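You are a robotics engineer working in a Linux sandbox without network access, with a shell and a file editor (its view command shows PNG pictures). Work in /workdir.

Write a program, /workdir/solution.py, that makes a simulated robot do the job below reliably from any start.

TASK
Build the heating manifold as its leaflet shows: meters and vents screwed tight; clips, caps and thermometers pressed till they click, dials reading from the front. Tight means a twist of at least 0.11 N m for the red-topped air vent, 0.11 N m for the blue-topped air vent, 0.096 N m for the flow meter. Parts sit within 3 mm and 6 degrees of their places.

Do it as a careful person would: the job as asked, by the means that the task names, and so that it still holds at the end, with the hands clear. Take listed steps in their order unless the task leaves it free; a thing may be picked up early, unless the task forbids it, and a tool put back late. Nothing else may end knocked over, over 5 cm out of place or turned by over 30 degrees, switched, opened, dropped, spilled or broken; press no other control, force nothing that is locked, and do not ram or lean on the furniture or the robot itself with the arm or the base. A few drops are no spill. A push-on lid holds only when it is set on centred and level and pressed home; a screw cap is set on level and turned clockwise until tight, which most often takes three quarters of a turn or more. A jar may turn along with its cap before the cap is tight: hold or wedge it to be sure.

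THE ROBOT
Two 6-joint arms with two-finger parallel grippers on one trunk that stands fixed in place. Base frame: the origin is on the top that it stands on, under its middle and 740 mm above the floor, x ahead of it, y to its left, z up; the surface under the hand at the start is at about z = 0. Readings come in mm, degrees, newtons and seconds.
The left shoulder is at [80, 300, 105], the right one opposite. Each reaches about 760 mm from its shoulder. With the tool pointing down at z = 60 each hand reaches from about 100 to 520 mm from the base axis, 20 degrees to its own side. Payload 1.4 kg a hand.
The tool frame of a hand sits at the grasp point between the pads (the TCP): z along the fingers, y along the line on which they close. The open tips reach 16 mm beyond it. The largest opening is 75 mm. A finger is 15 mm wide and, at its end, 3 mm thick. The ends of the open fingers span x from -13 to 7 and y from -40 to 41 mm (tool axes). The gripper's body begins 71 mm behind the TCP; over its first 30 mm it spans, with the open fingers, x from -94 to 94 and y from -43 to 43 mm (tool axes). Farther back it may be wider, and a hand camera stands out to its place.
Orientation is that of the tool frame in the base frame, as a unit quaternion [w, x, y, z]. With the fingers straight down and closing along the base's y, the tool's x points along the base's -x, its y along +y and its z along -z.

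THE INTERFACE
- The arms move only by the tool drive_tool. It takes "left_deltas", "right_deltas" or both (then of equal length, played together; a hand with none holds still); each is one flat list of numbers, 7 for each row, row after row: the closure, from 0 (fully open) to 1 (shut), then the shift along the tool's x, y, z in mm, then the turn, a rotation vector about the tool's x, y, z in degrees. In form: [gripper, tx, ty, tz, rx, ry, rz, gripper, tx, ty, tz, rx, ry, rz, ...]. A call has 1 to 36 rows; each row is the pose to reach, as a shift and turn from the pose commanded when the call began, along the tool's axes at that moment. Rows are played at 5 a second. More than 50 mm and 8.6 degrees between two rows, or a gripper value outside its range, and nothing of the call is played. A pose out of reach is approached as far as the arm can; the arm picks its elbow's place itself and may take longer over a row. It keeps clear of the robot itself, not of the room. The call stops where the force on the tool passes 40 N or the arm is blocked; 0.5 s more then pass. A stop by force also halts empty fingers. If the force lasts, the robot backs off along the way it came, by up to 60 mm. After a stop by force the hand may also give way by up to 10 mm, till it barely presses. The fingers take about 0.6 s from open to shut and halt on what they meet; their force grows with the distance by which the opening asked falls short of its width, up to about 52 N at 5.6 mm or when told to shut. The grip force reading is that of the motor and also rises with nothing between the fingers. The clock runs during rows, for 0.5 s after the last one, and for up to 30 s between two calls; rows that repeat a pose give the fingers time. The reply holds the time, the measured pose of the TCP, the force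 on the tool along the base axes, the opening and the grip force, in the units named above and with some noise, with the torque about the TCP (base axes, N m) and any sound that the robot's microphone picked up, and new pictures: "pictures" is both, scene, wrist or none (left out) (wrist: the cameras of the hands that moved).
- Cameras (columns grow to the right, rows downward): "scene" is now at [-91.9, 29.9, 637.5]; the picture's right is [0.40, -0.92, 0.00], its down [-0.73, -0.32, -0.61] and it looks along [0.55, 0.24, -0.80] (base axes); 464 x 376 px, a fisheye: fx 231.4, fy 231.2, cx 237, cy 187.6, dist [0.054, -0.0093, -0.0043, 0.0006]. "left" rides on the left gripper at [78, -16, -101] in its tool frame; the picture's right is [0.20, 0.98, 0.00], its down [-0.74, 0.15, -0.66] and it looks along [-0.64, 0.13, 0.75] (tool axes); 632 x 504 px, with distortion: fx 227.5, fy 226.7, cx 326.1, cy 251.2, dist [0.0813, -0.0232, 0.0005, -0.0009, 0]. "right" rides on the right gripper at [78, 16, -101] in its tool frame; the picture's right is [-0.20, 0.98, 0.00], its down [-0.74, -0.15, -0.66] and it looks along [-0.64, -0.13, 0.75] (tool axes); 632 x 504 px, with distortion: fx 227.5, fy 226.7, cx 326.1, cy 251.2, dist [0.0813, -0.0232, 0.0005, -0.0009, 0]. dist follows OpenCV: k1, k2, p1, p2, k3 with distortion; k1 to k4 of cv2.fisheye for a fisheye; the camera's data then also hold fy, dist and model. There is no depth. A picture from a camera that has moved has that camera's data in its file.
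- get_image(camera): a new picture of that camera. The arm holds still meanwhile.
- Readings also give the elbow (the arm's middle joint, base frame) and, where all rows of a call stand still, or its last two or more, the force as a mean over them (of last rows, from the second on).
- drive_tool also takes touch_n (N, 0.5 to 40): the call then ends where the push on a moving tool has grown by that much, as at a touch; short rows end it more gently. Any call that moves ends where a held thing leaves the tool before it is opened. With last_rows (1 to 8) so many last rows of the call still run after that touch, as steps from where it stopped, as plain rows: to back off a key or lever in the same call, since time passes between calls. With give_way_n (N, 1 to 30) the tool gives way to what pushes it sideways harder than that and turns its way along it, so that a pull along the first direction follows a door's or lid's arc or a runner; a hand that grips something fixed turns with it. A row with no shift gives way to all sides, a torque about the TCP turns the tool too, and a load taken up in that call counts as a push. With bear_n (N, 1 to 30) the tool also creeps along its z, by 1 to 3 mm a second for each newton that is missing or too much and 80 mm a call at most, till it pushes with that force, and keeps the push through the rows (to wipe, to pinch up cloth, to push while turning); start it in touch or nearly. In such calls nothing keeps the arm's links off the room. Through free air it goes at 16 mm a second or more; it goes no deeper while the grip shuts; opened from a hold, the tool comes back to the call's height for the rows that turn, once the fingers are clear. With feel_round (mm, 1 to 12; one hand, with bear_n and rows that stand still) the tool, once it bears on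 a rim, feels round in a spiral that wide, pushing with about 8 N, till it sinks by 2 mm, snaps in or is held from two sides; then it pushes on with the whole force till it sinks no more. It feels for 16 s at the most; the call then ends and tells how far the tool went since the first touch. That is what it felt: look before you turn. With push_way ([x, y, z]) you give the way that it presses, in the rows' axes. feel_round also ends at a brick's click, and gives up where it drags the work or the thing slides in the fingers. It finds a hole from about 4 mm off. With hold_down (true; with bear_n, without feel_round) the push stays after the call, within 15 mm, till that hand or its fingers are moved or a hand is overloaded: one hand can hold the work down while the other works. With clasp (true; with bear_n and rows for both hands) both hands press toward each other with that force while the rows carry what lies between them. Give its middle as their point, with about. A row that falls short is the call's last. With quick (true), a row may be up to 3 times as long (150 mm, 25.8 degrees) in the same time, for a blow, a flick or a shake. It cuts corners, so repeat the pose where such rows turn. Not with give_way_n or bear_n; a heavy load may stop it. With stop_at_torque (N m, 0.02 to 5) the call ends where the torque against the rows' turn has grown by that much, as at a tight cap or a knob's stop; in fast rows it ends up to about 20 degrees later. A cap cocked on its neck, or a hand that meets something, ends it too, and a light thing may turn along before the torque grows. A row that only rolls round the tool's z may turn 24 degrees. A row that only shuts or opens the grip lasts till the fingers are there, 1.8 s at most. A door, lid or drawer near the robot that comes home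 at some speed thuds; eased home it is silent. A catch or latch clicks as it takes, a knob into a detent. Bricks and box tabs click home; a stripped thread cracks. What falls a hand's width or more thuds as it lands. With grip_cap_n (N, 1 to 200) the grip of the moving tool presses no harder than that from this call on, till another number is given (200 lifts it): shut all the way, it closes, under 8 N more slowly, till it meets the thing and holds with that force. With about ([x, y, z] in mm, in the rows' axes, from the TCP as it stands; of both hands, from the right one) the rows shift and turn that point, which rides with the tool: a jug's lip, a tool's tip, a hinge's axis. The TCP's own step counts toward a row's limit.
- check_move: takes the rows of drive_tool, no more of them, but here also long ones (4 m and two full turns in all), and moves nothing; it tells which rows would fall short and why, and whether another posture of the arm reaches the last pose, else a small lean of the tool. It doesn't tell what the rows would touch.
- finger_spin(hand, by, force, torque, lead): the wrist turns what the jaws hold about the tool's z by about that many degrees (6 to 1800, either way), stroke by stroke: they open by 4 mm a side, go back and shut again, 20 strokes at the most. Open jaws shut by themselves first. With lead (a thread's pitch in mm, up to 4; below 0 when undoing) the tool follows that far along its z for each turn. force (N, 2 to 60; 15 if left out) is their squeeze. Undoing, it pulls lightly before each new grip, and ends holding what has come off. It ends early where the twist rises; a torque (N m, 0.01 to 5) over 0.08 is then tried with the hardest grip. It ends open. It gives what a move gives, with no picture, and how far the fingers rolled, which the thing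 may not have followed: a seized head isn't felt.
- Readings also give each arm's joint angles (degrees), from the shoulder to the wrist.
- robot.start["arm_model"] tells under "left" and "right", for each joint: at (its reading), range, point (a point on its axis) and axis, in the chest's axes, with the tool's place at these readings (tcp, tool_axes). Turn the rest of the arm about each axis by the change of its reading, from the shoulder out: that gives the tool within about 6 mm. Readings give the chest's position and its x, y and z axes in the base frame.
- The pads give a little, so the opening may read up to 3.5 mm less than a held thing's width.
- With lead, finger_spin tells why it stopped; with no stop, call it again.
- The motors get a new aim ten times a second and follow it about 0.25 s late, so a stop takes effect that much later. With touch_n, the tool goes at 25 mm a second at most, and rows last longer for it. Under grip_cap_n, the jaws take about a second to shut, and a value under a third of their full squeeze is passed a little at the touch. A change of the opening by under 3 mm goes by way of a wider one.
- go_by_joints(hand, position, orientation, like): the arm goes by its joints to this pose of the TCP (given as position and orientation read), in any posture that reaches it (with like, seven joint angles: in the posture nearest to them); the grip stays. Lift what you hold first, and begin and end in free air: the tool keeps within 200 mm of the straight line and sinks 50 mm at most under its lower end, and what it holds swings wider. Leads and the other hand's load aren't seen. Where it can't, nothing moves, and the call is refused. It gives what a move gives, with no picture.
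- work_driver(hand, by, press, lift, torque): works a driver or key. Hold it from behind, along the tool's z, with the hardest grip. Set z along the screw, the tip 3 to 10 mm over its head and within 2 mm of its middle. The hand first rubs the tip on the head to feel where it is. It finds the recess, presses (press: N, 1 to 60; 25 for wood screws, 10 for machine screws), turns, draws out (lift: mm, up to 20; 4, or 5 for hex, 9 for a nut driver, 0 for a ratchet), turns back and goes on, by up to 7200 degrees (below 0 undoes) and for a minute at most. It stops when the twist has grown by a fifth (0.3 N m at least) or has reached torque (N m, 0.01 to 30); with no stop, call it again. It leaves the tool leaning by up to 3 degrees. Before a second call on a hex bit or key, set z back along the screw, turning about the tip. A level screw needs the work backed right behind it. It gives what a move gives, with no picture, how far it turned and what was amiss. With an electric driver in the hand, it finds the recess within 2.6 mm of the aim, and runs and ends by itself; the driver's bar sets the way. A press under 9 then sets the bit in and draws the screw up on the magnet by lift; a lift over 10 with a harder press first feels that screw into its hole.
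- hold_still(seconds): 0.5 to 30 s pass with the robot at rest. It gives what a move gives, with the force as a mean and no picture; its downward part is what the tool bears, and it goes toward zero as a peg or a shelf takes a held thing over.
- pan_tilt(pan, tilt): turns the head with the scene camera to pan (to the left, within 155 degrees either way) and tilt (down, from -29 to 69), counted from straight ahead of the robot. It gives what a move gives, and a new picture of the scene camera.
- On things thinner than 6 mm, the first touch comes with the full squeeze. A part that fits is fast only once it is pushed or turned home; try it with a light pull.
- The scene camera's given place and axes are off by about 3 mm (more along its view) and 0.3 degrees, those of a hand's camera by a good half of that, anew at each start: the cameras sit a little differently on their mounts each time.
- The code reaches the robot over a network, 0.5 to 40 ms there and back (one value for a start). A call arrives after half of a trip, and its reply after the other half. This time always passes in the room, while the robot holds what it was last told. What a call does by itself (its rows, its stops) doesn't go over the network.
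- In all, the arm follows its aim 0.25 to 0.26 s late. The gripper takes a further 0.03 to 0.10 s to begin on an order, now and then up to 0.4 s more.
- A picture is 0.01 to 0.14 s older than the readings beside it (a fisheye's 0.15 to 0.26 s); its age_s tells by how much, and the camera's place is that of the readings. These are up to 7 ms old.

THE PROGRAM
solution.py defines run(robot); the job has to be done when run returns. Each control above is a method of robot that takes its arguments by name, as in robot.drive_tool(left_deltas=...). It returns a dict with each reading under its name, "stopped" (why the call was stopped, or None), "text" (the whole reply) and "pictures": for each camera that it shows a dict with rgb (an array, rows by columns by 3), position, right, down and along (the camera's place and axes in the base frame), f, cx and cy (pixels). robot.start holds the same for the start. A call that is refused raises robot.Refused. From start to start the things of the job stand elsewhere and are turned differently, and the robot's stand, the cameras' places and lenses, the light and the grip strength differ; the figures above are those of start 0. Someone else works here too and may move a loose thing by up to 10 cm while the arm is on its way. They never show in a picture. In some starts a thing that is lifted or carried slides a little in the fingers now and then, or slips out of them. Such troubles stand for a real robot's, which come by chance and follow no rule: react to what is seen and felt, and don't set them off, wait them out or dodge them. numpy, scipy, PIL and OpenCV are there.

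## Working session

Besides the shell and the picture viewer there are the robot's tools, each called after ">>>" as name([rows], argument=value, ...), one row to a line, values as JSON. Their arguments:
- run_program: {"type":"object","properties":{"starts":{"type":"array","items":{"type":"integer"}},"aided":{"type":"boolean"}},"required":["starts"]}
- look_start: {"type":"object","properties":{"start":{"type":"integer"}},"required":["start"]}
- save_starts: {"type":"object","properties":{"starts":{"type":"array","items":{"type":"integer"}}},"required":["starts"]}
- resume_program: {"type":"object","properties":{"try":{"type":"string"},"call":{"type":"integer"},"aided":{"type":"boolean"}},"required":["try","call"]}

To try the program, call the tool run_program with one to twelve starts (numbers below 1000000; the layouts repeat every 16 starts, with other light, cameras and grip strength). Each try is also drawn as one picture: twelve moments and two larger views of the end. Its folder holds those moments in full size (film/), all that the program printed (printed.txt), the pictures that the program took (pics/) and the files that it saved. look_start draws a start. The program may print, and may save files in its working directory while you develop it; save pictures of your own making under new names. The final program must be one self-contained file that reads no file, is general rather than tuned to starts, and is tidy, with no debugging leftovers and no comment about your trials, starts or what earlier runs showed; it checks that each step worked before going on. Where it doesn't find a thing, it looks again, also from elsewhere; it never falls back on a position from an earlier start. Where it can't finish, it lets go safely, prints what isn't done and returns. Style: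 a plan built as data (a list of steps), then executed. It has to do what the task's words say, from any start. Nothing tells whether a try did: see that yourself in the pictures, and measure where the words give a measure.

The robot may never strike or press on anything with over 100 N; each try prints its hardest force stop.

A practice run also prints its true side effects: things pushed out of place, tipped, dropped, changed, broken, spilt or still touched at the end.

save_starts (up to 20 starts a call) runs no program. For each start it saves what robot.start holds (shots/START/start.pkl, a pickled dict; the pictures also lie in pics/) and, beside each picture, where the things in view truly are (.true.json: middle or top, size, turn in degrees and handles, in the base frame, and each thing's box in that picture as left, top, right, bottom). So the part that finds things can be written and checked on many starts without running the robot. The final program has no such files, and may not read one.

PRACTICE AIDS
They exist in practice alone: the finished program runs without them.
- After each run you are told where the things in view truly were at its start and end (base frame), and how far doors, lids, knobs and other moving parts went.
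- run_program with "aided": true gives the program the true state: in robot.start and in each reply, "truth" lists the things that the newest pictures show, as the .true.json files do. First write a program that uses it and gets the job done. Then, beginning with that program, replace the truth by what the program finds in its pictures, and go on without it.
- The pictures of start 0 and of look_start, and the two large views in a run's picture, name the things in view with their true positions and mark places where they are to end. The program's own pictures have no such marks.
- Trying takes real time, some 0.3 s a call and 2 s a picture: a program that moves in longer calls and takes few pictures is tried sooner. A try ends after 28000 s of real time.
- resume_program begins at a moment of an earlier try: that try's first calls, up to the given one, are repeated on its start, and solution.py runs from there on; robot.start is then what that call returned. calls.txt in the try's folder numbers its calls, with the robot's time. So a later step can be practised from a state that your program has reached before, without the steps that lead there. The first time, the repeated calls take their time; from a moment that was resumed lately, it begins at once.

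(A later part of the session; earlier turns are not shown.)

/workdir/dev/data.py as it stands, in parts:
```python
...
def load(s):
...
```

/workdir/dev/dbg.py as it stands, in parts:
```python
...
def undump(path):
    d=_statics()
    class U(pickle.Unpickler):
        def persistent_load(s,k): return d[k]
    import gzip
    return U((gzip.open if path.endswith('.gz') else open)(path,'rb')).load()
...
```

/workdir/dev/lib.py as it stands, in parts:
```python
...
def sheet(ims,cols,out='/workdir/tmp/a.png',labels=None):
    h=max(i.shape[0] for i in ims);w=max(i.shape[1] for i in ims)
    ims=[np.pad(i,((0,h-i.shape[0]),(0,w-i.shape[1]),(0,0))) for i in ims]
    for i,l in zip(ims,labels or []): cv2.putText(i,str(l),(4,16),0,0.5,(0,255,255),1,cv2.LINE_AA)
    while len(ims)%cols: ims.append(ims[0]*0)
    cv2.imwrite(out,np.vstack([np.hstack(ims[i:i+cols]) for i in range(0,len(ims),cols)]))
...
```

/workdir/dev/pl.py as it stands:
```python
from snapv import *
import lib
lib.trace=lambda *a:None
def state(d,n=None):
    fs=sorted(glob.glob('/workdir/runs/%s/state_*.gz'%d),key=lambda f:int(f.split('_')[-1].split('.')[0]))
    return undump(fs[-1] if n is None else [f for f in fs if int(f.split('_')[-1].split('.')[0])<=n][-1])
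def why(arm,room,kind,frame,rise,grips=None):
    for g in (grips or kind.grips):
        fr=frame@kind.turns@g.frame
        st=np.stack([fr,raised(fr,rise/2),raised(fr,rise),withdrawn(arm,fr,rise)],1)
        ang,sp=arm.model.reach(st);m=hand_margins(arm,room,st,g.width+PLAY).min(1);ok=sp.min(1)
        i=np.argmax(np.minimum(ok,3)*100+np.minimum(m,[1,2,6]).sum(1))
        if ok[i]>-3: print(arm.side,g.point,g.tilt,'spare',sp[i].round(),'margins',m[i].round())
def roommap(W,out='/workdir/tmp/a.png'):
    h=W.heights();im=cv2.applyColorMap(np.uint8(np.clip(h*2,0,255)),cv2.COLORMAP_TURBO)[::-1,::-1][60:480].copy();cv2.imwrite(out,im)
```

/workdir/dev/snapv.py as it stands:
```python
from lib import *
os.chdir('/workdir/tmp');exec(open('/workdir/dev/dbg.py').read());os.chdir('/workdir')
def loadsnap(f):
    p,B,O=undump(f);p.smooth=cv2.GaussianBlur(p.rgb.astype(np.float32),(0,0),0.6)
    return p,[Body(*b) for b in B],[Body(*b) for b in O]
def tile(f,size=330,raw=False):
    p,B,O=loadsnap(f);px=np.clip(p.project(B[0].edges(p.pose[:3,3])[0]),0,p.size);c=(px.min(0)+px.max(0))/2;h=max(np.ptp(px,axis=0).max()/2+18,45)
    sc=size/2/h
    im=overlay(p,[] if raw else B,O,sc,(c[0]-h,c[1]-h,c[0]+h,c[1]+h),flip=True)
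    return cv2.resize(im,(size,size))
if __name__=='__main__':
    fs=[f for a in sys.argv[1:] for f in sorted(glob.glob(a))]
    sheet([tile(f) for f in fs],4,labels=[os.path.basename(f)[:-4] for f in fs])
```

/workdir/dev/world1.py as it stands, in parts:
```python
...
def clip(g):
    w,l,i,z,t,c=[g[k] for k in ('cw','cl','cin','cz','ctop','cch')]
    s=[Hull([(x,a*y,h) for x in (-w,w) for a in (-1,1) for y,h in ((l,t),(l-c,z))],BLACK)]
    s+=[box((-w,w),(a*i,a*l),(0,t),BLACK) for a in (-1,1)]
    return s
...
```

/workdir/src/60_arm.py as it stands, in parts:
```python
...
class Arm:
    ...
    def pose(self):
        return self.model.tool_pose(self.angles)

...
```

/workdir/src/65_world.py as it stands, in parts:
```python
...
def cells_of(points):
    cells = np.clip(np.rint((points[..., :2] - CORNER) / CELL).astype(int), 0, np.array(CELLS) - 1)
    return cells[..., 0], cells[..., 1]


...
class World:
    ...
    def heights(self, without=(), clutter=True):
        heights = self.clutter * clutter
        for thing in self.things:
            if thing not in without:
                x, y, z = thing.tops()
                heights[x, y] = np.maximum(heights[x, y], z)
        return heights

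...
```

```bash
cd /workdir && cat src/65_world.py src/70_finding.py
```

```text
# ---------------------------------------------------------------------------
# What is where, and how much room there is around it
# ---------------------------------------------------------------------------

PLANAR = np.eye(6)[:, [0, 1, 5]]
CELL, CORNER, CELLS = 2.0, np.array([-240.0, -900.0]), (560, 930)
GRID = np.stack(np.meshgrid(*[np.arange(n) * CELL + c for n, c in zip(CELLS, CORNER)], indexing="ij"), -1)
MARGINS = np.array([1, 2, 4, 6, 9, 13, 18, 24])


def level_pose(x, y, z, yaw):
    return pose((x, y, z), rot(EZ * yaw))


def cells_of(points):
    cells = np.clip(np.rint((points[..., :2] - CORNER) / CELL).astype(int), 0, np.array(CELLS) - 1)
    return cells[..., 0], cells[..., 1]


class Thing(Body):
    """A part, the plate or a tray. One that serves as a landmark has its place in the estimate."""

    def __init__(self, shape, frame, kind=None, holes=()):
        super().__init__(shape, frame)
        self.kind, self.holes = kind, holes
        self.index, self.fitted, self.relief = None, False, (None, None)

    @property
    def middle(self):
        return apply(self.pose, self.kind.middle)

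    @property
    def upright(self):
        return self.pose[2, 2] > 0.95

    @property
    def spun(self):
        """Whether its outline stays the same as it turns about the vertical."""
        return (self.kind.round or self.kind in DIALS) and abs(self.pose[2, 2]) > 0.95

    def place(self):
        return np.r_[self.pose[:2, 3], heading(self.pose[:, 0])]

    def tops(self):
        """The cells that it covers and its height over them."""
        if self.relief[0] is None or abs(apply(self.relief[0], np.eye(3) * 150) - apply(self.pose, np.eye(3) * 150)).max() > 0.5:
            outline = self.edges(EZ * 1e4)[0]
            xs, ys = [np.arange(cell.min(), cell.max() + 1) for cell in cells_of(outline)]
            grid = np.stack(np.meshgrid(xs, ys, indexing="ij"), -1).reshape(-1, 2)
            eye = np.r_[outline.mean(0)[:2], 1e5]
            rays = unit(np.c_[grid * CELL + CORNER, np.zeros(len(grid))] - eye)
            depth = cast([self], eye, rays)[0]
            hit = np.isfinite(depth)
            self.relief = self.pose, (grid[hit, 0], grid[hit, 1], eye[2] + depth[hit] * rays[hit, 2])
        return self.relief[1]


class Room:
    """A map of heights, swollen by each of the margins."""

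    def __init__(self, heights):
        self.heights = heights
        layers = []
        for margin in MARGINS:
            kernel = cv2.getStructuringElement(cv2.MORPH_ELLIPSE, (2 * int(margin / CELL) + 1,) * 2)
            layers.append(cv2.dilate(heights, kernel) + np.float32(margin))
        self.layers = np.stack(layers, -1)

    def around(self, points):
        """The margin that each point keeps."""
        return np.r_[0, MARGINS][(points[..., 2:] > self.layers[cells_of(points)]).sum(-1)]


class World:
    """The things on the table."""

    def __init__(self):
        self.estimate = Estimate()
        self.plate, self.trays, self.parts, self.searching = None, [], [], True
        self.clutter = np.float32(np.where(GRID[..., 0] > 500, 400, 0))
        self.misses, self.last_seen = [], None
        self.bare, self.field = np.zeros(CELLS, bool), np.zeros(CELLS, bool)

    @property
    def things(self):
        return [thing for thing in [self.plate, *self.trays, *self.parts] if thing and not thing.held]

    def missing(self):
        return [kind for kind in KINDS if sum(part.kind is kind for part in self.parts) < kind.count]

    def lose(self, part, in_vain=False):
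        """Forgets where a part is."""
        self.parts.remove(part)
        self.last_seen = part.middle
        self.misses += [part] * in_vain

    def missed(self, part):
        """How often such a part was gone for in vain at this place."""
        return sum(miss.kind is part.kind and miss.upright == part.upright and norm(miss.middle - part.middle) < 8
                   for miss in self.misses)

    def room(self, without=()):
        """The room for the arms. During a search, a part may stand anywhere."""
        return Room(np.maximum(self.heights(without), np.float32(70 * self.searching)))

    def heights(self, without=(), clutter=True):
        heights = self.clutter * clutter
        for thing in self.things:
            if thing not in without:
                x, y, z = thing.tops()
                heights[x, y] = np.maximum(heights[x, y], z)
        return heights

    def mark(self, thing, spread):
        """Makes a landmark of a thing, known to within this spread of x, y and yaw."""
        if thing.index is None:
            thing.index = self.estimate.add(thing.place(), spread)
        self.estimate.reset(thing.index, thing.place(), spread)

    def sync(self):
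        for thing in self.things:
            if thing.index is not None:
                x, y, yaw = self.estimate.mean[thing.index]
                thing.pose = level_pose(x, y, thing.pose[2, 3], yaw)

    def locate(self, picture, camera, hand=()):
        """Lays the landmarks on the picture, and learns from that where they and the camera are."""
        estimate = self.estimate
        marks = [thing for thing in self.things if thing.index is not None]
        others = [thing for thing in self.things if thing.index is None] + list(hand)
        picture.pose = camera.camera_pose()

        def jacobian():
            return np.vstack([camera.camera_jacobian()] + [np.eye(len(estimate.mean))[m.index] for m in marks])

        cov = jacobian() @ estimate.cov @ jacobian().T * 2 + 1e-6 * np.eye(6 + 3 * len(marks))
        bounds = [0, *range(6, len(cov) + 1, 3)]
        roots = [np.linalg.cholesky(cov[a:b, a:b]) for a, b in zip(bounds, bounds[1:])]
        state, gained, support, weight = fit(picture, marks, others, roots[0], [PLANAR @ r for r in roots[1:]])
        good = support @ weight > max(25, 0.3 * weight.sum())
        if good:
            root = block_diag(*roots)
            beyond = root @ (np.linalg.solve(gained + 1e-4 * np.eye(len(state)), gained @ state + state) - state)
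            eye, places = picture.pose, [m.place() for m in marks]

            def measure():
                errors = [wrap(place - estimate.mean[m.index]) for place, m in zip(places, marks)]
                return jacobian(), np.concatenate([twist_to(camera.camera_pose(), eye), *errors]) + beyond

            estimate.update(measure, np.linalg.inv(root).T @ gained @ np.linalg.inv(root) / 4)
        self.sync()
        picture.pose = camera.camera_pose()
        return good

    def measure(self, picture, part, spread, hand):
        """Fits a part to the picture within a spread, and tells how well its edges were met."""
        others = [thing for thing in self.things if thing is not part] + hand
        support = fit(picture, [part], others, None, [spread])[2][0]
        if part.kind in DIALS and angle_between(picture.pose[:3, 3] - part.middle, part.pose[:3, 2]) < 65:
            part.pose = part.pose @ about_z(dial_spin(picture, part))
        return support

    def sight(self, picture, part, spread, hand):
        """The same for a part that rests on something level."""
        turning = 0 if part.spun else spread * 40 / part.kind.radius
        return self.measure(picture, part, PLANAR * [spread, spread, turning], hand)


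# ---------------------------------------------------------------------------
# Finding the plate, the trays, the clutter and the parts
# ---------------------------------------------------------------------------


def from_above(view, layer, z):
    """A layer of a view's pixels laid on the cells at this height, and which of the cells it shows."""
    points = np.dstack([GRID[::2, ::2], np.full(GRID[::2, ::2].shape[:2], z)])
    pixels = view.picture.project(points)
    rays = unit(points - view.eye)
    shown = view.picture.inside(pixels) & (rays[..., 2] < -0.35) & (rays @ view.picture.pose[:3, 2] > 0.4)
    pixels = pixels.astype(np.float32)
    shown &= cv2.remap(np.uint8(view.masked), pixels, None, cv2.INTER_NEAREST) == 0
    maps = [cv2.remap(np.float32(layer), pixels, None, cv2.INTER_LINEAR) * shown, np.float32(shown)]
    return [cv2.warpAffine(m, np.eye(2, 3) * 2, CELLS[::-1]) for m in maps]


def find_board(views, material, size, z, allowed):
    """The pose of a rectangle of this material on the table, with its middle in an allowed cell."""
    evidence = sum(from_above(view, np.clip(view.likes[material] - view.likes[TABLE], -SURE, SURE), z)[0]
                   for view in views)
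    local = np.stack(np.mgrid[-110:111, -110:111], -1) * CELL
    best = -np.inf, None
    for yaw in np.arange(-36, 37, 1.5):
        beyond = (abs(local @ rot(EZ * yaw)[:2, :2]) - np.array(size) / 2).max(-1)
        kernel = np.float32(np.where(beyond > 0, -1.0 * (beyond < 16), np.where(beyond > -16, 1, 0.3)))
        scores = np.where(allowed, cv2.filter2D(evidence, -1, kernel), -np.inf)
        cell = np.unravel_index(scores.argmax(), CELLS)
        best = max(best, (scores[cell], level_pose(*GRID[cell], 0, yaw)), key=lambda found: found[0])
    return best[1]


def find_kit(world, views):
    """Finds the plate ahead of the robot, the bars' tray on its left and the small parts' tray on its right."""
    x, y = GRID.transpose(2, 0, 1)
    ahead = (x > 140) & (x < 560)
    world.plate = Thing(PLATE_SHAPE, find_board(views, SLATE, PLATE_SIZE, PLATE_TOP, ahead & (abs(y) < 450)))
    for side, (size, holes) in zip((1, -1), TRAYS):
        beside = ahead & (abs(y - world.plate.pose[1, 3] - side * 340) < 120)
        frame = find_board(views, WOOD, size, TRAY_TOP, beside)
        world.trays.append(Thing(tray_shape(*size, holes), frame, holes=holes))
    for thing in world.things:
        world.mark(thing, [8, 8, 2.5])


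def disc(radius):
    return cv2.getStructuringElement(cv2.MORPH_ELLIPSE, (2 * int(radius / CELL) + 1,) * 2)


def map_clutter(world, views):
    """Whatever is neither bare table nor the kit, nor as small as a part, is kept clear of."""
    for view in views:
        table = cv2.medianBlur(np.uint8(view.likes[TABLE] > view.likes[1:].max(0)), 5)
        world.bare |= from_above(view, table, 0)[0] > 0.5
    world.bare |= cv2.dilate(np.uint8(world.heights(clutter=False) > 0), disc(6)) > 0
    bare = cv2.morphologyEx(np.uint8(world.bare), cv2.MORPH_OPEN, disc(4))
    bare = cv2.morphologyEx(bare, cv2.MORPH_CLOSE, disc(22)) > 0
    x, y = apply(inv(world.plate.pose), np.dstack([GRID, np.zeros(CELLS)]))[..., :2].transpose(2, 0, 1)
    tall = ((x > 100) & (abs(y) < 290)) | (GRID[..., 0] > np.percentile(GRID[bare][:, 0], 99))
    heap = np.minimum(50 + 1.5 * CELL * cv2.distanceTransform(np.uint8(~bare), cv2.DIST_L2, 3), 100)
    world.clutter = np.float32(np.where(bare, 0, np.where(tall, 400, heap)))
    for place, radius, height in (((0, 0), 55, 600), ((60, 300), 60, 160), ((60, -300), 60, 160)):
        world.clutter[norm(GRID - place) < radius] = height
    islands = cv2.connectedComponents(cv2.morphologyEx(np.uint8(world.clutter > 0), cv2.MORPH_OPEN, disc(50)))[1]
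    world.field = ~np.isin(islands, islands[0, 0]) & (world.clutter <= 100)


def poses_of(kind):
    """The ways in which a part may rest, each at some turns about the vertical."""
    yaws = np.arange(0, 180 if kind is CLIP else 360, min(30, 900 / kind.radius))
    return [about_z(yaw) @ rest for rest in kind.rests for yaw in ([0] if Thing((), rest, kind).spun else yaws)]


def lattice(reach, step):
    line = np.arange(-reach, reach + 0.01, step)
    return np.array([(x, y, 0) for x in line for y in line])


COARSE, MEDIUM, FINE = lattice(21, 3), lattice(10, 2), lattice(3, 1)


@dataclass(eq=False)
class Guess:
    """A part that may rest at this level, and how much of the views it would explain."""

    gain: float = -np.inf
    part: Thing = None
    level: float = 0.0
    support: float = 0.0
    merit: float = 0.0


def best_of(guesses):
    return max(guesses, key=lambda guess: guess.gain, default=Guess())


def redness(vent, views):
    """How much better these views show a vent with a red top than with a blue one."""
    red, blue = [sum(view.gains(Thing(kind.shape, vent.pose, kind))[0, 0] for view in views) for kind in VENTS]
    return red - blue


class Search:
    """Explains the odd patches in some views by parts that rest on the table, the trays or the plate."""

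    def __init__(self, world):
        self.world, self.views, self.fresh, self.doubtful, self.demand = world, [], [], [], 1.0
        self.holes = np.array([apply(tray.pose, (x, y, 0)) for tray in world.trays for x, y, _ in tray.holes])
        self.ground = np.zeros(CELLS)

    def add(self, views):
        """Takes in new views and looks in them for the parts that are missing: plain ones first, then doubtful ones."""
        world = self.world
        self.ground = np.where(world.field, 0.0, -1.0)
        for board, top in [(world.plate, PLATE_TOP)] + [(tray, TRAY_TOP) for tray in world.trays]:
            self.ground[board.tops()[:2]] = top
        for view in views:
            view.reset(world.things, cv2.erode(np.uint8(world.field), disc(4)) > 0)
        self.views, self.fresh = self.views + views, views
        sunk = [Guess(0, Thing(INSERT.shape, pose(hole + EZ * (TRAY_TOP - INSERT.sink)), INSERT), TRAY_TOP - INSERT.sink)
                for hole in self.holes]
        for among in (BARS, KINDS[2:]):
            for material in (RED, BLUE, BLACK, BRASS):
                for view, pixel in itertools.islice(self.signs(material), 30):
                    kinds = [kind for kind in self.wanted() if kind in among and material in kind.signs]
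                    if not kinds:
                        break
                    self.judge([guess for kind in kinds for guess in self.explain(view, pixel, material, kind)], 0.25)
            again = [guess for guess in self.doubtful + sunk if guess.part.kind in among]
            self.doubtful = [guess for guess in self.doubtful if guess.part.kind not in among]
            for guess in sorted(again, key=lambda guess: -guess.merit):
                if guess.part.kind in self.wanted():
                    self.judge([self.polish(guess, self.clearest(guess.part))])

    def wanted(self):
        """The kinds to look for. A lying vent may hide its top, so of two loose ones either may be the red one."""
        missing = self.world.missing()
        either = set(VENTS) & set(missing) and not any(part.fitted for part in self.world.parts if part.kind in VENTS)
        return [kind for kind in KINDS if kind in missing or kind in VENTS and either]

    def signs(self, material):
        """Odd patches in the fresh views, the largest first, and no more than three for one place."""
        patches = [(radius, view, pixel) for view in self.fresh for pixel, radius in zip(*view.patches(material))]
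        rays = []
        for radius, view, pixel in sorted(patches, key=lambda patch: -patch[0]):
            ray = np.vstack([view.picture.on_level(pixel, z) for z in range(10, 71, 6)])
            plausible = 1.5 < radius / view.scale(ray[3]) < 25 and view.odd(material, *pixel)
            if plausible and sum(norm(ray - other).min() < 9 for other in rays) < 3:
                rays.append(ray)
                yield view, pixel

    def clearest(self, part):
        """The views that show a part from nearest by."""
        points = apply(part.pose, part.kind.middle + np.outer((-110, 0, 110) if part.kind in BARS else 0, EX))
        scales = [sum(map(view.shows, points)) for view in self.views]
        return [self.views[i] for i in np.argsort(scales)[:-5:-1] if scales[i]]

    def shifted(self, part, level, views, shifts):
        """The best of some shifts of a part, among those at which something bears it at this level."""
        places = (part.pose[:3, 3] if part.upright else part.middle) + shifts
        if level in (0, PLATE_TOP, TRAY_TOP):
            shifts = shifts[self.ground[cells_of(places)] == level]
        else:
            shifts = shifts[norm((places[:, None] - self.holes)[..., :2]).min(1) < 2.5]
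        if not len(shifts) or not views:
            return Guess()
        gains = sum(view.gains(part, shifts)[0] for view in views) * (0.9 + 0.1 * part.pose[2, 2])
        return Guess(gains.max(), Thing(part.shape, moved(part.pose, shifts[gains.argmax()]), part.kind), level)

    def explain(self, view, pixel, material, kind):
        """The best guesses at a part of this kind whose sign is at this pixel."""
        tries = {}
        for frame in poses_of(kind):
            sign = apply(frame, kind.signs[material])
            for level in {0, PLATE_TOP, TRAY_TOP, TRAY_TOP - kind.sink * (frame[2, 2] > 0.95)}:
                part = Thing(kind.shape, moved(frame, view.picture.on_level(pixel, level + sign[2])[0] - sign), kind)
                guess = self.shifted(part, level, [view], COARSE)
                facing = frame[:2, 0] > 0 if kind in BARS else [abs(frame[2, 2]) < 0.95 and frame[0, 2] > 0]
                ways = (level, *frame[2, :3].round(), *facing)
                tries[ways] = best_of([guess, tries.get(ways, Guess())])
        tries = sorted((guess for guess in tries.values() if guess.gain > 0), key=lambda guess: -guess.gain)
        tries = tries[:4] + [guess for guess in tries[4:] if guess.part.upright][:2]
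        views = self.clearest(tries[0].part) if tries else []
        return [self.polish(guess, self.clearest(guess.part) if kind in BARS else views) for guess in tries]

    def polish(self, guess, views):
        best = self.shifted(guess.part, guess.level, views, MEDIUM)
        for step in (1, 0.4, 0) if best.part and not best.part.spun else (0,) * bool(best.part):
            part = best.part
            for yaw in np.unique([-step, step]) * min(12, 400 / part.kind.radius):
                frame = pose(part.middle) @ about_z(yaw) @ pose(-part.middle) @ part.pose
                best = best_of([best, self.shifted(Thing(part.shape, frame, part.kind), best.level, views, FINE)])
        return best

    def overlap(self, part, others):
        """The share of a part that would reach into other parts."""
        x, y, _ = part.tops()
        taken = np.zeros(CELLS, bool)
        for other in others:
            taken[other.tops()[:2]] = True
        return taken[x, y].sum() / max(len(x), 1)

    def assess(self, guess):
        """Rates a guess by how far its colours and, from near enough, its outline are confirmed."""
        part, views = guess.part, self.clearest(guess.part)
        gains = np.array([view.gains(part)[:, 0] for view in views] + [(0, 30)])
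        share = gains[:, 0].sum() / gains[:, 1].sum()
        if share < 0.22 or self.overlap(part, self.world.parts) > 0.25:
            return
        fits = [(0, part.pose)]
        for i in np.argsort(-gains[:-1, 1])[:2]:
            if views[i].scale(part.middle) > 0.45:
                part.pose = fits[0][1]
                fits.append((self.world.sight(views[i].picture, part, 1.5, views[i].robot), part.pose))
        guess.support, part.pose = max(fits, key=lambda one: one[0])
        if guess.support > 0.2 or len(fits) == 1:
            guess.merit = max(share + guess.support - 0.22 * self.world.missed(part), 0.1)
        trace("offer", part, (self.demand, share), guess.support)

    def judge(self, guesses, extra=0.0):
        """Takes the best of some guesses into the world, or keeps it as doubtful. A part most likely stands upright."""
        best = best_of(guesses)
        guesses = [guess for guess in guesses if guess.gain > max(0.6 * best.gain, 0)]
        upright = best_of([guess for guess in guesses if guess.part.upright and guess.part.kind is best.part.kind])
        guesses = [guess for guess in dict.fromkeys([best, upright]) if guess.gain > 0]
        for guess in guesses:
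            self.assess(guess)
        best = max(guesses, key=lambda guess: guess.merit * (1.15 if guess is upright else 1), default=best)
        if best.support > 0.38 * self.demand and best.merit > self.demand + extra:
            self.accept(best.part)
        elif best.merit:
            rivals = [old for old in self.doubtful if norm(best.part.middle - old.part.middle) < 10]
            self.doubtful = [old for old in self.doubtful if old not in rivals]
            self.doubtful.append(max([best, *rivals], key=lambda one: one.merit))

    def accept(self, part):
        """Adds a part to the world, in place of any that were mistaken for pieces of it."""
        world = self.world
        for other in world.parts[:]:
            if part.kind in BARS and not other.fitted and self.overlap(other, [part]) > 0.15:
                world.parts.remove(other)
                self.fresh = self.views
        world.parts.append(part)
        vents = [vent for vent in world.parts if vent.kind in VENTS and not vent.fitted]
        if part in vents and len(vents) == 2:
            for vent, kind in zip(sorted(vents, key=lambda vent: -redness(vent, self.clearest(vent))), VENTS):
                vent.kind, vent.shape = kind, kind.shape
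        for view in self.views:
            view.draw(part)

    def interest(self, overview):
        """How much a closer look is worth at each cell: where the overview is odd or blind, and at doubtful parts."""
        odd = cv2.medianBlur(np.uint8((overview.best - overview.expected > 20) & ~overview.taken), 3)
        odd, shown = from_above(overview, odd, 12)
        interest = cv2.dilate(odd, disc(10)) + 0.1 * (1.1 - shown)
        for guess in self.doubtful:
            interest += 3 * (norm(GRID - guess.part.middle[:2]) < 16)
        return interest * (self.ground >= 0) * (GRID[..., 0] > 0)
```

```bash
cd /workdir/dev && export OMP_NUM_THREADS=1 && python - <<'E'
from snapv import *
d='/workdir/runs/023_start45/snaps/'
ims=[tile(d+'0295_gauge.pkl',420),tile(d+'0295_gauge.pkl',420,True)]
for n in ('0295_gauge','0304_confirm'):
    p,B,O=loadsnap(d+n+'.pkl');ims.append(p.rgb[::-1,::-1,::-1].copy())
sheet([ims[0],ims[2],ims[1],ims[3]],2)
L=pickle.load(open('/workdir/runs/023_start45/log.pkl','rb'))
for n,name,k,r in L:
    if 294<=n<=304:
        s='left' if any('left' in a for a in k) or k.get('camera')=='left' else 'right'
        print(n,name,len(k.get(s+'_deltas',[]))//7,r.get(s+'_position'),r.get(s+'_wrist_force'),r.get(s+'_gripper_width'),r.get('heard'),[(t['centre'],t.get('tilt')) for t in r.get('truth',[]) if 'meter' in t['name'] and 'thermo' not in t['name']])
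E
```

```text
294 drive_tool 22 [381.9, 178.8, 110.8] [0.5, 0.0, 0.4] 20.5 None [([383.0, 230.0, 94.0], 0), ([383.0, 280.0, 94.0], 0), ([381.0, 179.0, 108.0], 0)]
295 get_image 0 None None None None [([383.0, 230.0, 94.0], 0), ([383.0, 280.0, 94.0], 0), ([381.0, 179.0, 108.0], 0)]
296 drive_tool 4 [379.6, 180.9, 106.9] [-0.2, -0.2, -0.8] 20.5 None [([383.0, 230.0, 94.0], 0), ([383.0, 280.0, 94.0], 0), ([379.0, 181.0, 105.0], 2)]
297 drive_tool 4 [381.7, 179.6, 109.8] [0.9, -0.7, 0.4] 20.5 None [([383.0, 230.0, 94.0], 0), ([383.0, 280.0, 94.0], 0), ([381.0, 179.0, 108.0], 1)]
298 drive_tool 4 [380.3, 180.7, 107.3] [-0.5, 0.5, 0.0] 20.5 None [([383.0, 230.0, 94.0], 0), ([383.0, 280.0, 94.0], 0), ([380.0, 181.0, 105.0], 2)]
299 drive_tool 5 [379.3, 180.3, 103.6] [0.0, -0.2, 3.2] 20.5 None [([383.0, 230.0, 94.0], 0), ([383.0, 280.0, 94.0], 0), ([379.0, 181.0, 101.0], 2)]
300 drive_tool 3 [379.0, 181.1, 103.2] [0.0, -0.2, 6.3] 20.5 None [([383.0, 230.0, 94.0], 0), ([383.0, 280.0, 94.0], 0), ([379.0, 181.0, 101.0], 2)]
301 drive_tool 2 [379.3, 180.8, 104.0] [2.7, -1.4, 0.3] 20.5 None [([383.0, 230.0, 94.0], 0), ([383.0, 280.0, 94.0], 0), ([379.0, 181.0, 102.0], 2)]
302 drive_tool 2 [379.2, 180.6, 103.9] [1.6, -0.8, 0.4] 33.3 None [([383.0, 230.0, 94.0], 0), ([383.0, 280.0, 94.0], 0), ([498.0, 197.0, 11.0], 90)]
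303 drive_tool 7 [367.1, 178.3, 169.4] [0.2, 0.3, -0.9] 33.3 None [([383.0, 230.0, 94.0], 0), ([383.0, 280.0, 94.0], 0), ([496.0, 221.0, 11.0], 90)]
304 get_image 0 None None None None [([383.0, 230.0, 94.0], 0), ([383.0, 280.0, 94.0], 0), ([496.0, 221.0, 11.0], 90)]
```

View /workdir/tmp/a.png

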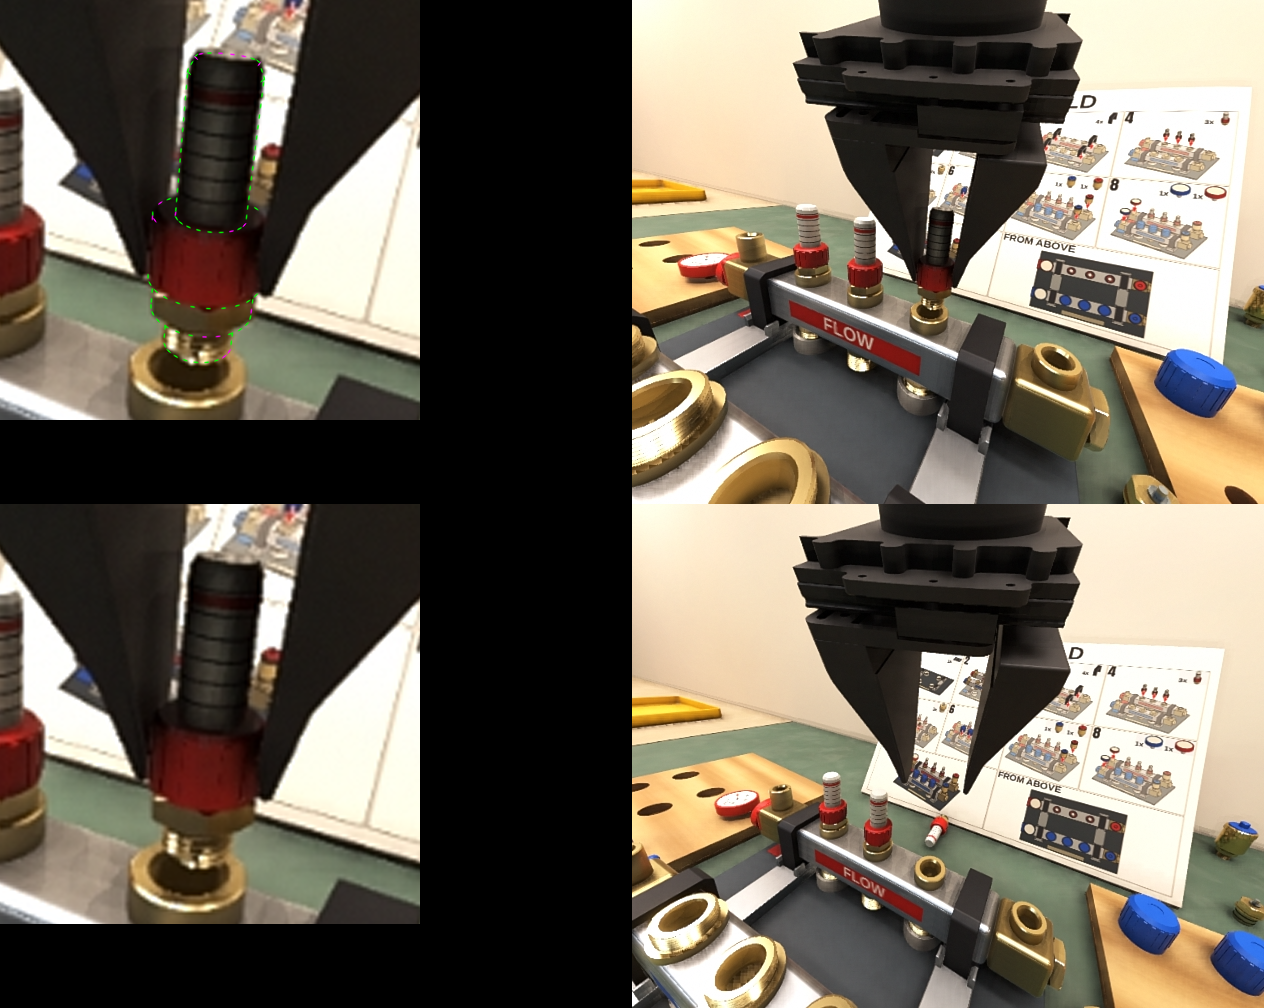

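```bash
cd /workdir && cat src/75_planning.py src/60_arm.py
```

```text
# ---------------------------------------------------------------------------
# Choosing grips and ways
# ---------------------------------------------------------------------------

PLAY, LIFT, STOPOVER = 12.0, 16.0, 14.0
STOPOVER_PLACES = [(200, 0), (200, 120), (200, -120), (330, 0), (220, -300), (220, 300), (330, -430), (330, 430)]
TUCKED = np.array([0, -12, 85, 62, 90, 0])


def finger_points():
    """Points on a finger whose inner face is at y = 0."""
    points = []
    for z in (16, 11, 5, -2, -10, -19, -28, -38, -50, -62):
        back, inner, outer = [np.interp(-z, -FINGER[:, 0], column) for column in FINGER.T[1:]]
        xs = np.linspace(back, FINGER_FRONT, int((FINGER_FRONT - back) / 9) + 2)
        points += [(x, outer, z) for x in xs] + [(x, inner, z) for x in xs[[0, -1]]]
    return np.array(points)


def body_points(sign):
    """Points on the palm, the camera and the wrist."""
    palm = itertools.product(np.linspace(-94, 8, 8), np.linspace(-44, 44, 7), (-70,))
    rim = itertools.product((-94, 8), np.linspace(-44, 44, 5), (-88, -106))
    camera = itertools.product((62, 78, 94), np.array([-18, 0, 18]) - 16 * sign, (-85, -101, -119))
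    bracket = itertools.product((25, 44), (-25, 0, 25), (-100, -125))
    wrist = [(36 * np.cos(a) - 44, 36 * np.sin(a), z) for a in np.arange(8) * np.pi / 4 for z in (-135, -165, -200)]
    return np.array([*palm, *rim, *camera, *bracket, *wrist], float)


FINGER_POINTS = finger_points()
BODY_POINTS = {sign: body_points(sign) for sign in (-1, 1)}


def spread_out(frames, points):
    return points @ np.swapaxes(frames[..., :3, :3], -1, -2) + frames[..., None, :3, 3]


def segment_distance(points, start, end):
    way = (end - start)[..., None, :]
    along = np.clip(((points - start[..., None, :]) * way).sum(-1) / (way * way).sum(-1), 0, 1)
    return norm(points - start[..., None, :] - along[..., None] * way)


def hand_margins(arm, room, frames, opening):
    """The least room that the fingertips, the fingers and the rest of the arm have at each pose."""
    finger = FINGER_POINTS + EY * opening / 2
    fingers = np.minimum(*[room.around(spread_out(frames, finger * [1, side, 1])) for side in (-1, 1)])
    tips = FINGER_POINTS[:, 2] > 0
    points = spread_out(frames, BODY_POINTS[arm.sign])
    shoulder, elbow, end = arm.kin.skeleton(arm.model.reach(frames)[0])
    own = np.minimum(segment_distance(points[..., ::2, :], shoulder, elbow),
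                     segment_distance(points[..., ::2, :], shoulder * 0 + arm.kin.base, shoulder)).min(-1) - 56
    across = unit(np.cross(end - shoulder, EZ))
    forearm = np.stack([elbow + (end - elbow) * t + across * y - EZ * 40 for t in (0, 0.4, 0.7, 1) for y in (-35, 0, 35)], -2)
    body = np.minimum(room.around(np.concatenate([points, forearm], -2)).min(-1), own)
    return np.stack([fingers[..., tips].min(-1), fingers[..., ~tips].min(-1), body], -1)


def crowding(margins):
    """What it costs to have so little room; infinite if the hand would touch."""
    cost = (np.array([2.0, 8.0, 24.0]) / np.maximum(margins, 0.5)).sum(-1)
    return np.where((margins >= [1, 2, 6]).all(-1), cost, np.inf)


def raised(frames, height):
    out = np.array(frames)
    out[..., 2, 3] += height
    return out


def withdrawn(arm, frames, rise):
    """The poses from which the hand comes down on these: above and behind them, leaning as the wrist needs."""
    out = raised(frames, rise)
    out[..., :3, 3] += 50 * unit(EZ - out[..., :3, 2])
    lean = np.clip(arm.model.reach(out)[0][..., 3] - 82, 0, 15) * 1.5
    across = unit(np.cross(out[..., :3, 3] - arm.kin.base, EZ))
    out[..., :3, :3] = Rotation.from_rotvec(across * lean[..., None] * RAD).as_matrix() @ out[..., :3, :3]
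    return out


def station_costs(arm, room, frames, opening, rise):
    """What it costs the arm to work at each of these poses, coming down the last rise mm straight."""
    stages = np.stack([frames, raised(frames, rise / 2), raised(frames, rise), withdrawn(arm, frames, rise)], 1)
    angles, spare = arm.model.reach(stages)
    spare = np.where(abs(angles[:, 0] - angles[:, -1]).max(-1) < 60, spare.min(1), 0)
    costs, able = np.full(len(frames), np.inf), spare > 2
    costs[able] = crowding(hand_margins(arm, room, stages[able], opening).min(1)) + 12 / spare[able]
    return costs


def grip_costs(arm, room, kind, frame, rise, holds=None):
    """For each grip of a part at this pose: its least cost, and the tool's pose for that."""
    holds = holds or kind.grips
    frames = frame @ kind.turns @ np.array([grip.frame for grip in holds])[:, None]
    widths = np.array([grip.width for grip in holds])
    costs = np.zeros(frames.shape[:2])
    for width in set(widths):
        some = frames[widths == width]
        costs[widths == width] = station_costs(arm, room, some.reshape(-1, 4, 4), width + PLAY, rise).reshape(len(some), -1)
    costs += (frames[..., 2, 1] / 0.25) ** 2
    return costs.min(1), frames[np.arange(len(frames)), costs.argmin(1)]


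def stopovers(room, part):
    """Poses at free places on the table in which a part may be set down, upright or lying as it does."""
    grid = np.array([(x, y, 0) for x in range(120, 560, 20) for y in range(-760, 761, 20)], float)
    bare = room.layers[..., -1] <= MARGINS[-1]
    ring = np.array([rot(EZ * a) @ EX * 25 for a in range(0, 360, 60)])
    grid = grid[bare[cells_of(grid[:, None] + ring)].all(1)]
    kind, frames = part.kind, []
    lying = min(kind.rests, key=lambda rest: abs(rest[2, 2] - part.pose[2, 2])
                + (not kind.round) * norm(abs(rest[2, :2]) - abs(part.pose[2, :2])))
    for rest in [kind.rests[0]] + [lying] * (lying is not kind.rests[0]):
        for yaw in [0] if kind.round and abs(rest[2, 2]) > 0.95 else range(0, 360, 45):
            frame = about_z(yaw) @ rest
            free = grid[bare[cells_of(grid[:, None] + apply(frame, kind.hull[::3]))].all(1)]
            spots = {tuple(free[norm(free[:, :2] - wish).argmin()]) for wish in STOPOVER_PLACES if len(free)}
            frames += [pose(spot) @ frame for spot in sorted(spots)]
    return frames


@dataclass
class Transfer:
    """One carrying of a part: by which arm and grip, from which pose of the tool, to which pose of the part."""

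    arm: Arm
    grip: Grip
    part: Thing
    start: np.ndarray
    goal: np.ndarray
    final: bool
    cost: float


def choose_transfer(arms, room, part, seat, rise, penalties):
    """The first transfer of the cheapest way of a part to its seat, with up to two stopovers."""
    kind = part.kind
    own = np.array([grip.cost + penalties.get(grip, 0) for grip in kind.grips])

    def costs(frame, height):
        return np.array([grip_costs(arm, room, kind, frame, height)[0] for arm in arms])

    start, tools = map(np.array, zip(*[grip_costs(arm, room, kind, part.pose, LIFT) for arm in arms]))
    start += own / 2 + np.array([[penalties.get(arm, 0)] for arm in arms])
    ends = [costs(seat, rise) + own]
    goals = [seat]
    if (start + ends[0]).min() > STOPOVER + 10:
        stops = stopovers(room, part)
        at = [costs(stop, LIFT) + own / 4 for stop in stops]
        direct = [(cost + ends[0]).min() + STOPOVER for cost in at]
        onward = np.min([cost + rest for cost, rest in zip(at, direct)] + ends, 0)
        ends += [cost + (cost + onward).min() + STOPOVER for cost in at]
        goals += stops
    totals = start + np.array(ends)
    goal, arm, grip = np.unravel_index(totals.argmin(), totals.shape)
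    if np.isfinite(totals.min()):
        return Transfer(arms[arm], kind.grips[grip], part, tools[arm, grip], goals[goal], goal == 0, totals.min())


def choose_clearing(arms, room, part, places):
    """The cheapest transfer of a part to a stopover that is well away from these places."""
    transfers = []
    for arm in arms:
        start, tools = grip_costs(arm, room, part.kind, part.pose, LIFT)
        for stop in stopovers(room, part):
            costs = start + grip_costs(arm, room, part.kind, stop, LIFT)[0] + [grip.cost for grip in part.kind.grips]
            best = costs.argmin()
            if np.isfinite(costs[best]) and norm(np.array(places) - stop[:3, 3]).min() > 130:
                transfers.append(Transfer(arm, part.kind.grips[best], part, tools[best], stop, False, costs[best]))
    return min(transfers, key=lambda transfer: transfer.cost, default=None)


@dataclass
class Stroke:
    """A way to turn a part clockwise: by which arm and grip, from which pose of the tool and how far."""

    arm: Arm
    grip: Grip
    start: np.ndarray
    span: float
    cost: float


def choose_stroke(arms, room, part, penalties):
    """The cheapest stroke in which the hand swings round a part's axis without meeting its neighbours."""
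    kind, strokes = part.kind, []
    for arm, grip in itertools.product(arms, kind.grips):
        if grip.width == kind.grips[0].width and -30 <= grip.tilt <= 75 and grip.depth < 10:
            tools = pose(part.pose[:3, 3]) @ kind.turns @ grip.frame
            worst = costs = station_costs(arm, room, tools, grip.width + PLAY, 8)
            for count in range(1, 9):
                worst = np.maximum(worst, np.roll(costs, count))
                cost = worst.min() + grip.cost + 70 / count + penalties.get(grip, 0) + penalties.get(arm, 0)
                strokes.append(Stroke(arm, grip, tools[worst.argmin()], count * 15, cost))
    best = min(strokes, key=lambda stroke: stroke.cost)
    return best if np.isfinite(best.cost) else None


def free_way(arm, room, goal):
    """The corners of a way through free air to these joint readings: over an arch, if need be."""
    best = -np.inf, None
    for tuck, lift in ((0, 0), (0, 6), (0.15, 6), (0, 12), (0.3, 12), (0.6, 8), (0.3, 22), (1, 0), (1, 15)):
        corners = [end + tuck * (TUCKED - end) * [0, 1, 1, 1, 1, 0] + lift * np.array([0, -1, 0, 1, 0, 0])
                   for end in (arm.angles, goal)]
        corners = [*np.clip(corners, *(arm.kin.range + [4, -4]).T), goal] if tuck or lift else [goal]
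        frames = np.array([arm.model.tool_pose(angles) for angles in arm.paced(corners, 14, 5)])
        margins = hand_margins(arm, room, frames, arm.width).min(-1)
        if arm.held:
            load = spread_out(frames @ arm.in_hand, arm.held.kind.hull)
            margins = np.minimum(margins, room.around(load).min(-1))
        ends = np.minimum(norm(frames[:, :3, 3] - frames[0, :3, 3]), norm(frames[:, :3, 3] - frames[-1, :3, 3]))
        spare = (margins - np.clip(ends / 3, 1, 18)).min()
        if spare >= 0:
            return corners
        best = max(best, (spare, corners), key=lambda way: way[0])
    return best[1]


# ---------------------------------------------------------------------------
# Moving an arm
# ---------------------------------------------------------------------------

FULL_OPENING = 75.0


def between(start, end, stride, turn=8.0):
    """Poses on the straight way from start to end, at most stride mm and turn degrees apart."""
    twist = twist_to(start, end)
    count = int(max(norm(twist[:3]) / stride, norm(twist[3:]) / turn)) + 1
    return [moved(start, twist * (i + 1) / count) for i in range(count)]


class Arm:
    """One arm. Paths are lists of joint readings; poses are where the tool truly is."""

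    STICK = np.array([0.18, 0.4, 0.35, 0.25, 0.15, 0.3])
    DRAG = np.array([0.1, 0.2, 0.25, 0.25, 0.1, 0.15])
    SPRINGS = np.array([80, 80, 80, 10, 10, 10]) * RAD

    def __init__(self, robot, side, estimate):
        self.robot, self.side, self.sign = robot, side, 1 if side == "left" else -1
        self.model = ArmModel(robot.start, side, estimate)
        self.kin = self.model.kin
        self.opening, self.heard = FULL_OPENING, ""
        self.held, self.grip, self.in_hand = None, None, np.eye(4)
        self.parking = pose((130, 550 * self.sign, 200), rot(EZ * 75 * self.sign) @ rot(-EY * 20) @ DOWN)
        self.note(robot.start)
        self.aim = self.angles

    @property
    def pose(self):
        return self.model.tool_pose(self.angles)

    @property
    def parked(self):
        return norm(twist_to(self.pose, self.parking)[:3]) < 30

    def note(self, reply):
        self.angles = self.kin.exact(read_pose(reply, self.side))
        self.width = reply[self.side + "_gripper_width"]
        self.reply, self.heard = reply, self.heard + " " + str(reply.get("heard", ""))

    def send(self, aims, **options):
        """Plays a row for each aim, and more where they lie far apart. Tells whether all were played."""
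        frames = [self.kin.forward(aim)[0] for aim in [self.aim, *aims]]
        rows = [frame for a, b in zip(frames, frames[1:]) for frame in between(a, b, 49, 8.5)]
        closure, origin = float(np.clip(1 - self.opening / FULL_OPENING, 0, 1)), frames[0]
        for first in range(0, len(rows), 36):
            steps = inv(origin) @ np.array(rows[first:first + 36])
            deltas = [float(x) for step in steps for x in (closure, *step[:3, 3], *rotvec(step[:3, :3]))]
            self.note(self.robot.drive_tool(**{self.side + "_deltas": deltas}, **options))
            if self.reply["stopped"] or "out of reach" in self.reply["text"]:
                self.aim = self.angles
                return False
            origin = origin @ steps[-1]
        self.aim = aims[-1]
        return True

    def led(self, path):
        """The aims for a path: each joint's aim runs ahead by what its friction holds back."""
        aims, last = [], self.angles
        for angles in path:
            moving = abs(angles - last) > 0.25
            self.model.sense = np.where(moving, np.sign(angles - last), self.model.sense)
            last = np.where(moving, angles, last)
            aims.append(angles + self.DRAG * self.model.sense * (last != self.angles))
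        return aims

    def paced(self, corners, stride=42.0, turn=7.2):
        """A path through these joint readings, in rows that ease in and out."""
        corners = [self.angles, *corners]
        fine = np.vstack([np.linspace(a, b, 12, endpoint=False) for a, b in zip(corners, corners[1:])] + corners[-1:])
        poses = [self.kin.forward(angles)[0] for angles in fine]
        steps = np.array([twist_to(a, b) for a, b in zip(poses, poses[1:])])
        marks = np.r_[0, np.cumsum(np.maximum(norm(steps[:, :3]) / stride, norm(steps[:, 3:]) / turn) + 1e-6)]
        count = int(np.ceil(marks[-1] + 1))
        speeds = np.minimum(1, 0.5 * np.minimum(np.arange(count) + 1, count - np.arange(count)))
        wanted = np.cumsum(speeds) / speeds.sum() * marks[-1]
        return list(np.stack([np.interp(wanted, marks, joint) for joint in fine.T], 1))

    def follow(self, path, rest=1, **options):
        """Follows a path; tells whether it got to the end."""
        return self.send(self.led(path + path[-1:] * rest), **options)

    def arrive(self, path):
        """Follows a path and shakes the joints free at its end, so that they come to rest at their aims."""
        done = self.send(self.led(path) + [path[-1] + self.STICK * k for k in (2, -1.8, 1.5, -1.2, 0.9, -0.5, 0, 0)])
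        self.aim = self.angles
        return done

    def line(self, goal, stride=15.0, start=None):
        return [self.model.angles_for(frame) for frame in between(self.pose if start is None else start, goal, stride, 6)]

    def come_down(self, goal, height, within):
        """Comes straight down on a pose from this height, and once or twice more if it ends beside it."""
        aim = goal
        for _ in range(3):
            above = raised(aim, height)
            self.follow(self.line(above) + self.line(aim, max(2.5, height / 4), above), 0)
            error = twist_to(self.pose, goal)
            trace("came", error)
            if norm(error[:3] * [1, 1, 0.3]) < within:
                break
            aim, height = moved(aim, 0.7 * error), 6

    def pushing(self, angles, point, force):
        """By how much the aims must lie beyond these readings for the tool to push with this force."""
        _, points, axes = self.kin.forward(angles)
        return (np.cross(axes, point - points) @ force) / 1000 / self.SPRINGS

    def open_to(self, opening, **options):
        self.opening = opening
        self.send([self.aim] * 2, **options)

    def ease(self):
        """Stops pressing on what it touches."""
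        self.send([(self.aim + self.angles) / 2, self.angles])

    def withdraw(self, rise):
        """Goes straight up, and then on to where the hand is clear and has a view of the place."""
        above = raised(self.pose, rise)
        return self.follow(self.line(above, 7) + self.line(withdrawn(self, above, 0), 20, above))

    def bodies(self):
        fingers = [Body(FINGER_SHAPES[s], self.pose @ pose(EY * s * self.width / 2), True) for s in (-1, 1)]
        return fingers + [Body(PALM_SHAPE, self.pose, True)]

    def links(self):
        points = self.kin.forward(self.angles + self.model.slack(self.angles))[1]
        joints = [self.kin.base, *points[1:4], apply(self.pose, (-44, 0, -150))]
        return [Body([Lathe([(0, -40, HAND), (50, -40, HAND), (50, norm(b - a) + 30, HAND), (0, norm(b - a) + 30, HAND)],
                            a, unit(b - a))], np.eye(4)) for a, b in zip(joints, joints[1:])]

    def camera_pose(self):
        return self.model.camera_pose(self.angles)

    def camera_jacobian(self):
        return self.model.camera_jacobian(self.angles)

    def picture(self):
        return Picture(self.robot.get_image(camera=self.side)["pictures"][self.side])


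class Head:
    """The scene camera."""

    def __init__(self, estimate):
        self.estimate, self.error = estimate, estimate.add(np.zeros(6), [3, 3, 4, 0.3, 0.3, 0.3])
        self.given = np.eye(4)

    def take(self, reply):
        picture = Picture(reply["pictures"]["scene"])
        self.given = picture.given
        return picture

    def camera_pose(self):
        return moved(self.given, self.estimate.mean[self.error])

    def camera_jacobian(self):
        return np.eye(len(self.estimate.mean))[self.error]
```

```bash
cd /workdir/dev && export OMP_NUM_THREADS=1 && python - <<'E'
import pickle,numpy as np
np.set_printoptions(suppress=True,precision=0,linewidth=170)
L=pickle.load(open('/workdir/runs/023_start35/log.pkl','rb'))
for n,name,k,r in L:
    if name=='drive_tool' and (745<r['time']<845 or n<35 and n>30):
        s='left' if 'left_deltas' in k else 'right'
        print(n,int(r['time']),s,len(k.get(s+'_deltas',[]))//7,np.array(r.get(s+'_position')),np.array(r[s+'_elbow']),np.array(r.get(s+'_wrist_force')),r.get('heard'),r['stopped'])
E
ls /workdir/runs/023_start35/views
```

```text
31 92 left 2 [393. 474.  42.] [124. 335. 365.] [ 1. -1.  2.] None None
32 94 left 8 [374. 467. 100.] [108. 326. 366.] [ 1. -0. -6.] None None
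33 96 left 33 [343. 395. 212.] [ 42. 292. 364.] [2. 0. 2.] None stopped in row 8 (left hand): the held thing left the tool; the commanded pose is now the measured one
234 750 left 24 [ 89. 111. 193.] [-13. 397. 328.] [-0.  0.  1.] None None
238 758 left 16 [373. 492. 178.] [129. 360. 360.] [-2. -3. -2.] None None
240 766 left 6 [456. 361. 189.] [108. 320. 366.] [1. 1. 1.] None None
242 775 left 16 [326. -71. 178.] [143. 223. 352.] [-1.  1. -1.] None None
244 781 left 22 [316. 366. 205.] [ 38. 304. 367.] [ 2. -1.  0.] None None
246 794 left 30 [593. 319. 153.] [239. 350. 312.] [-8. -3. -3.] None None
248 801 left 20 [ 141. -152.  167.] [ 91. 228. 364.] [ 0. -2.  1.] None None
250 809 left 27 [125. 568. 207.] [ 54. 280. 366.] [1. 1. 2.] None None
251 812 right 15 [ 556. -303.  147.] [ 203. -330.  338.] [-3. -0. -2.] None None
253 815 right 9 [ 320. -421.  166.] [  32. -275.  363.] [0. 0. 0.] None None
255 820 right 18 [134. 105. 209.] [ 101. -228.  360.] [-1. -3. -2.] None None
257 829 right 24 [ 582. -432.  153.] [ 248. -310.  308.] [-4.  0. -0.] None None
259 835 right 22 [ 131. -546.  199.] [  52. -277.  368.] [ 1. -1.  1.] None None
260 838 left 12 [310. 555. 159.] [ 68. 318. 368.] [-1. -1. -1.] None None
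0026.pkl
0069.pkl
0094.pkl
0132.pkl
0160.pkl
0198.pkl
0235.pkl
0268.pkl
0299.pkl
0333.pkl
```

```bash
cd /workdir/dev && export OMP_NUM_THREADS=1 && python - <<'E'
from pl import *
ims=[]
for n in ('0026','0235'):
    out,W=undump('/workdir/runs/023_start35/views/%s.pkl'%n)
    h=W.heights();im=cv2.applyColorMap(np.uint8(np.clip(h*.6,0,255)),cv2.COLORMAP_TURBO)
    im[~W.bare&(h==0)]=255
    for p in ((593,319),(316,366),(141,-152)):
        c=cells_of(np.array(p));cv2.circle(im,(int(c[1]),int(c[0])),3,(255,255,255),-1)
    ims.append(im[::-1,::-1][40:480].copy())
sheet(ims,1)
print(W.plate.pose[:3,3])
E
ls /workdir/runs/023_start35/film /workdir/runs/023_start35/pics | head -30; ls /workdir/runs/023_start35/pics | wc -l
```

```text
[332.25  31.93   0.  ]
/workdir/runs/023_start35/film:
00_0s.png
01_35s.png
02_64s.png
03_125s.png
04_203s.png
05_281s.png
06_420s.png
07_571s.png
08_750s.png
09_838s.png
10_953s.png
11_1065s.png

/workdir/runs/023_start35/pics:
000_left.json
000_left.png
000_right.json
000_right.png
000_scene.json
000_scene.png
004_scene.json
004_scene.png
007_right.json
007_right.png
009_right.json
009_right.png
012_right.json
012_right.png
015_right.json
314
```

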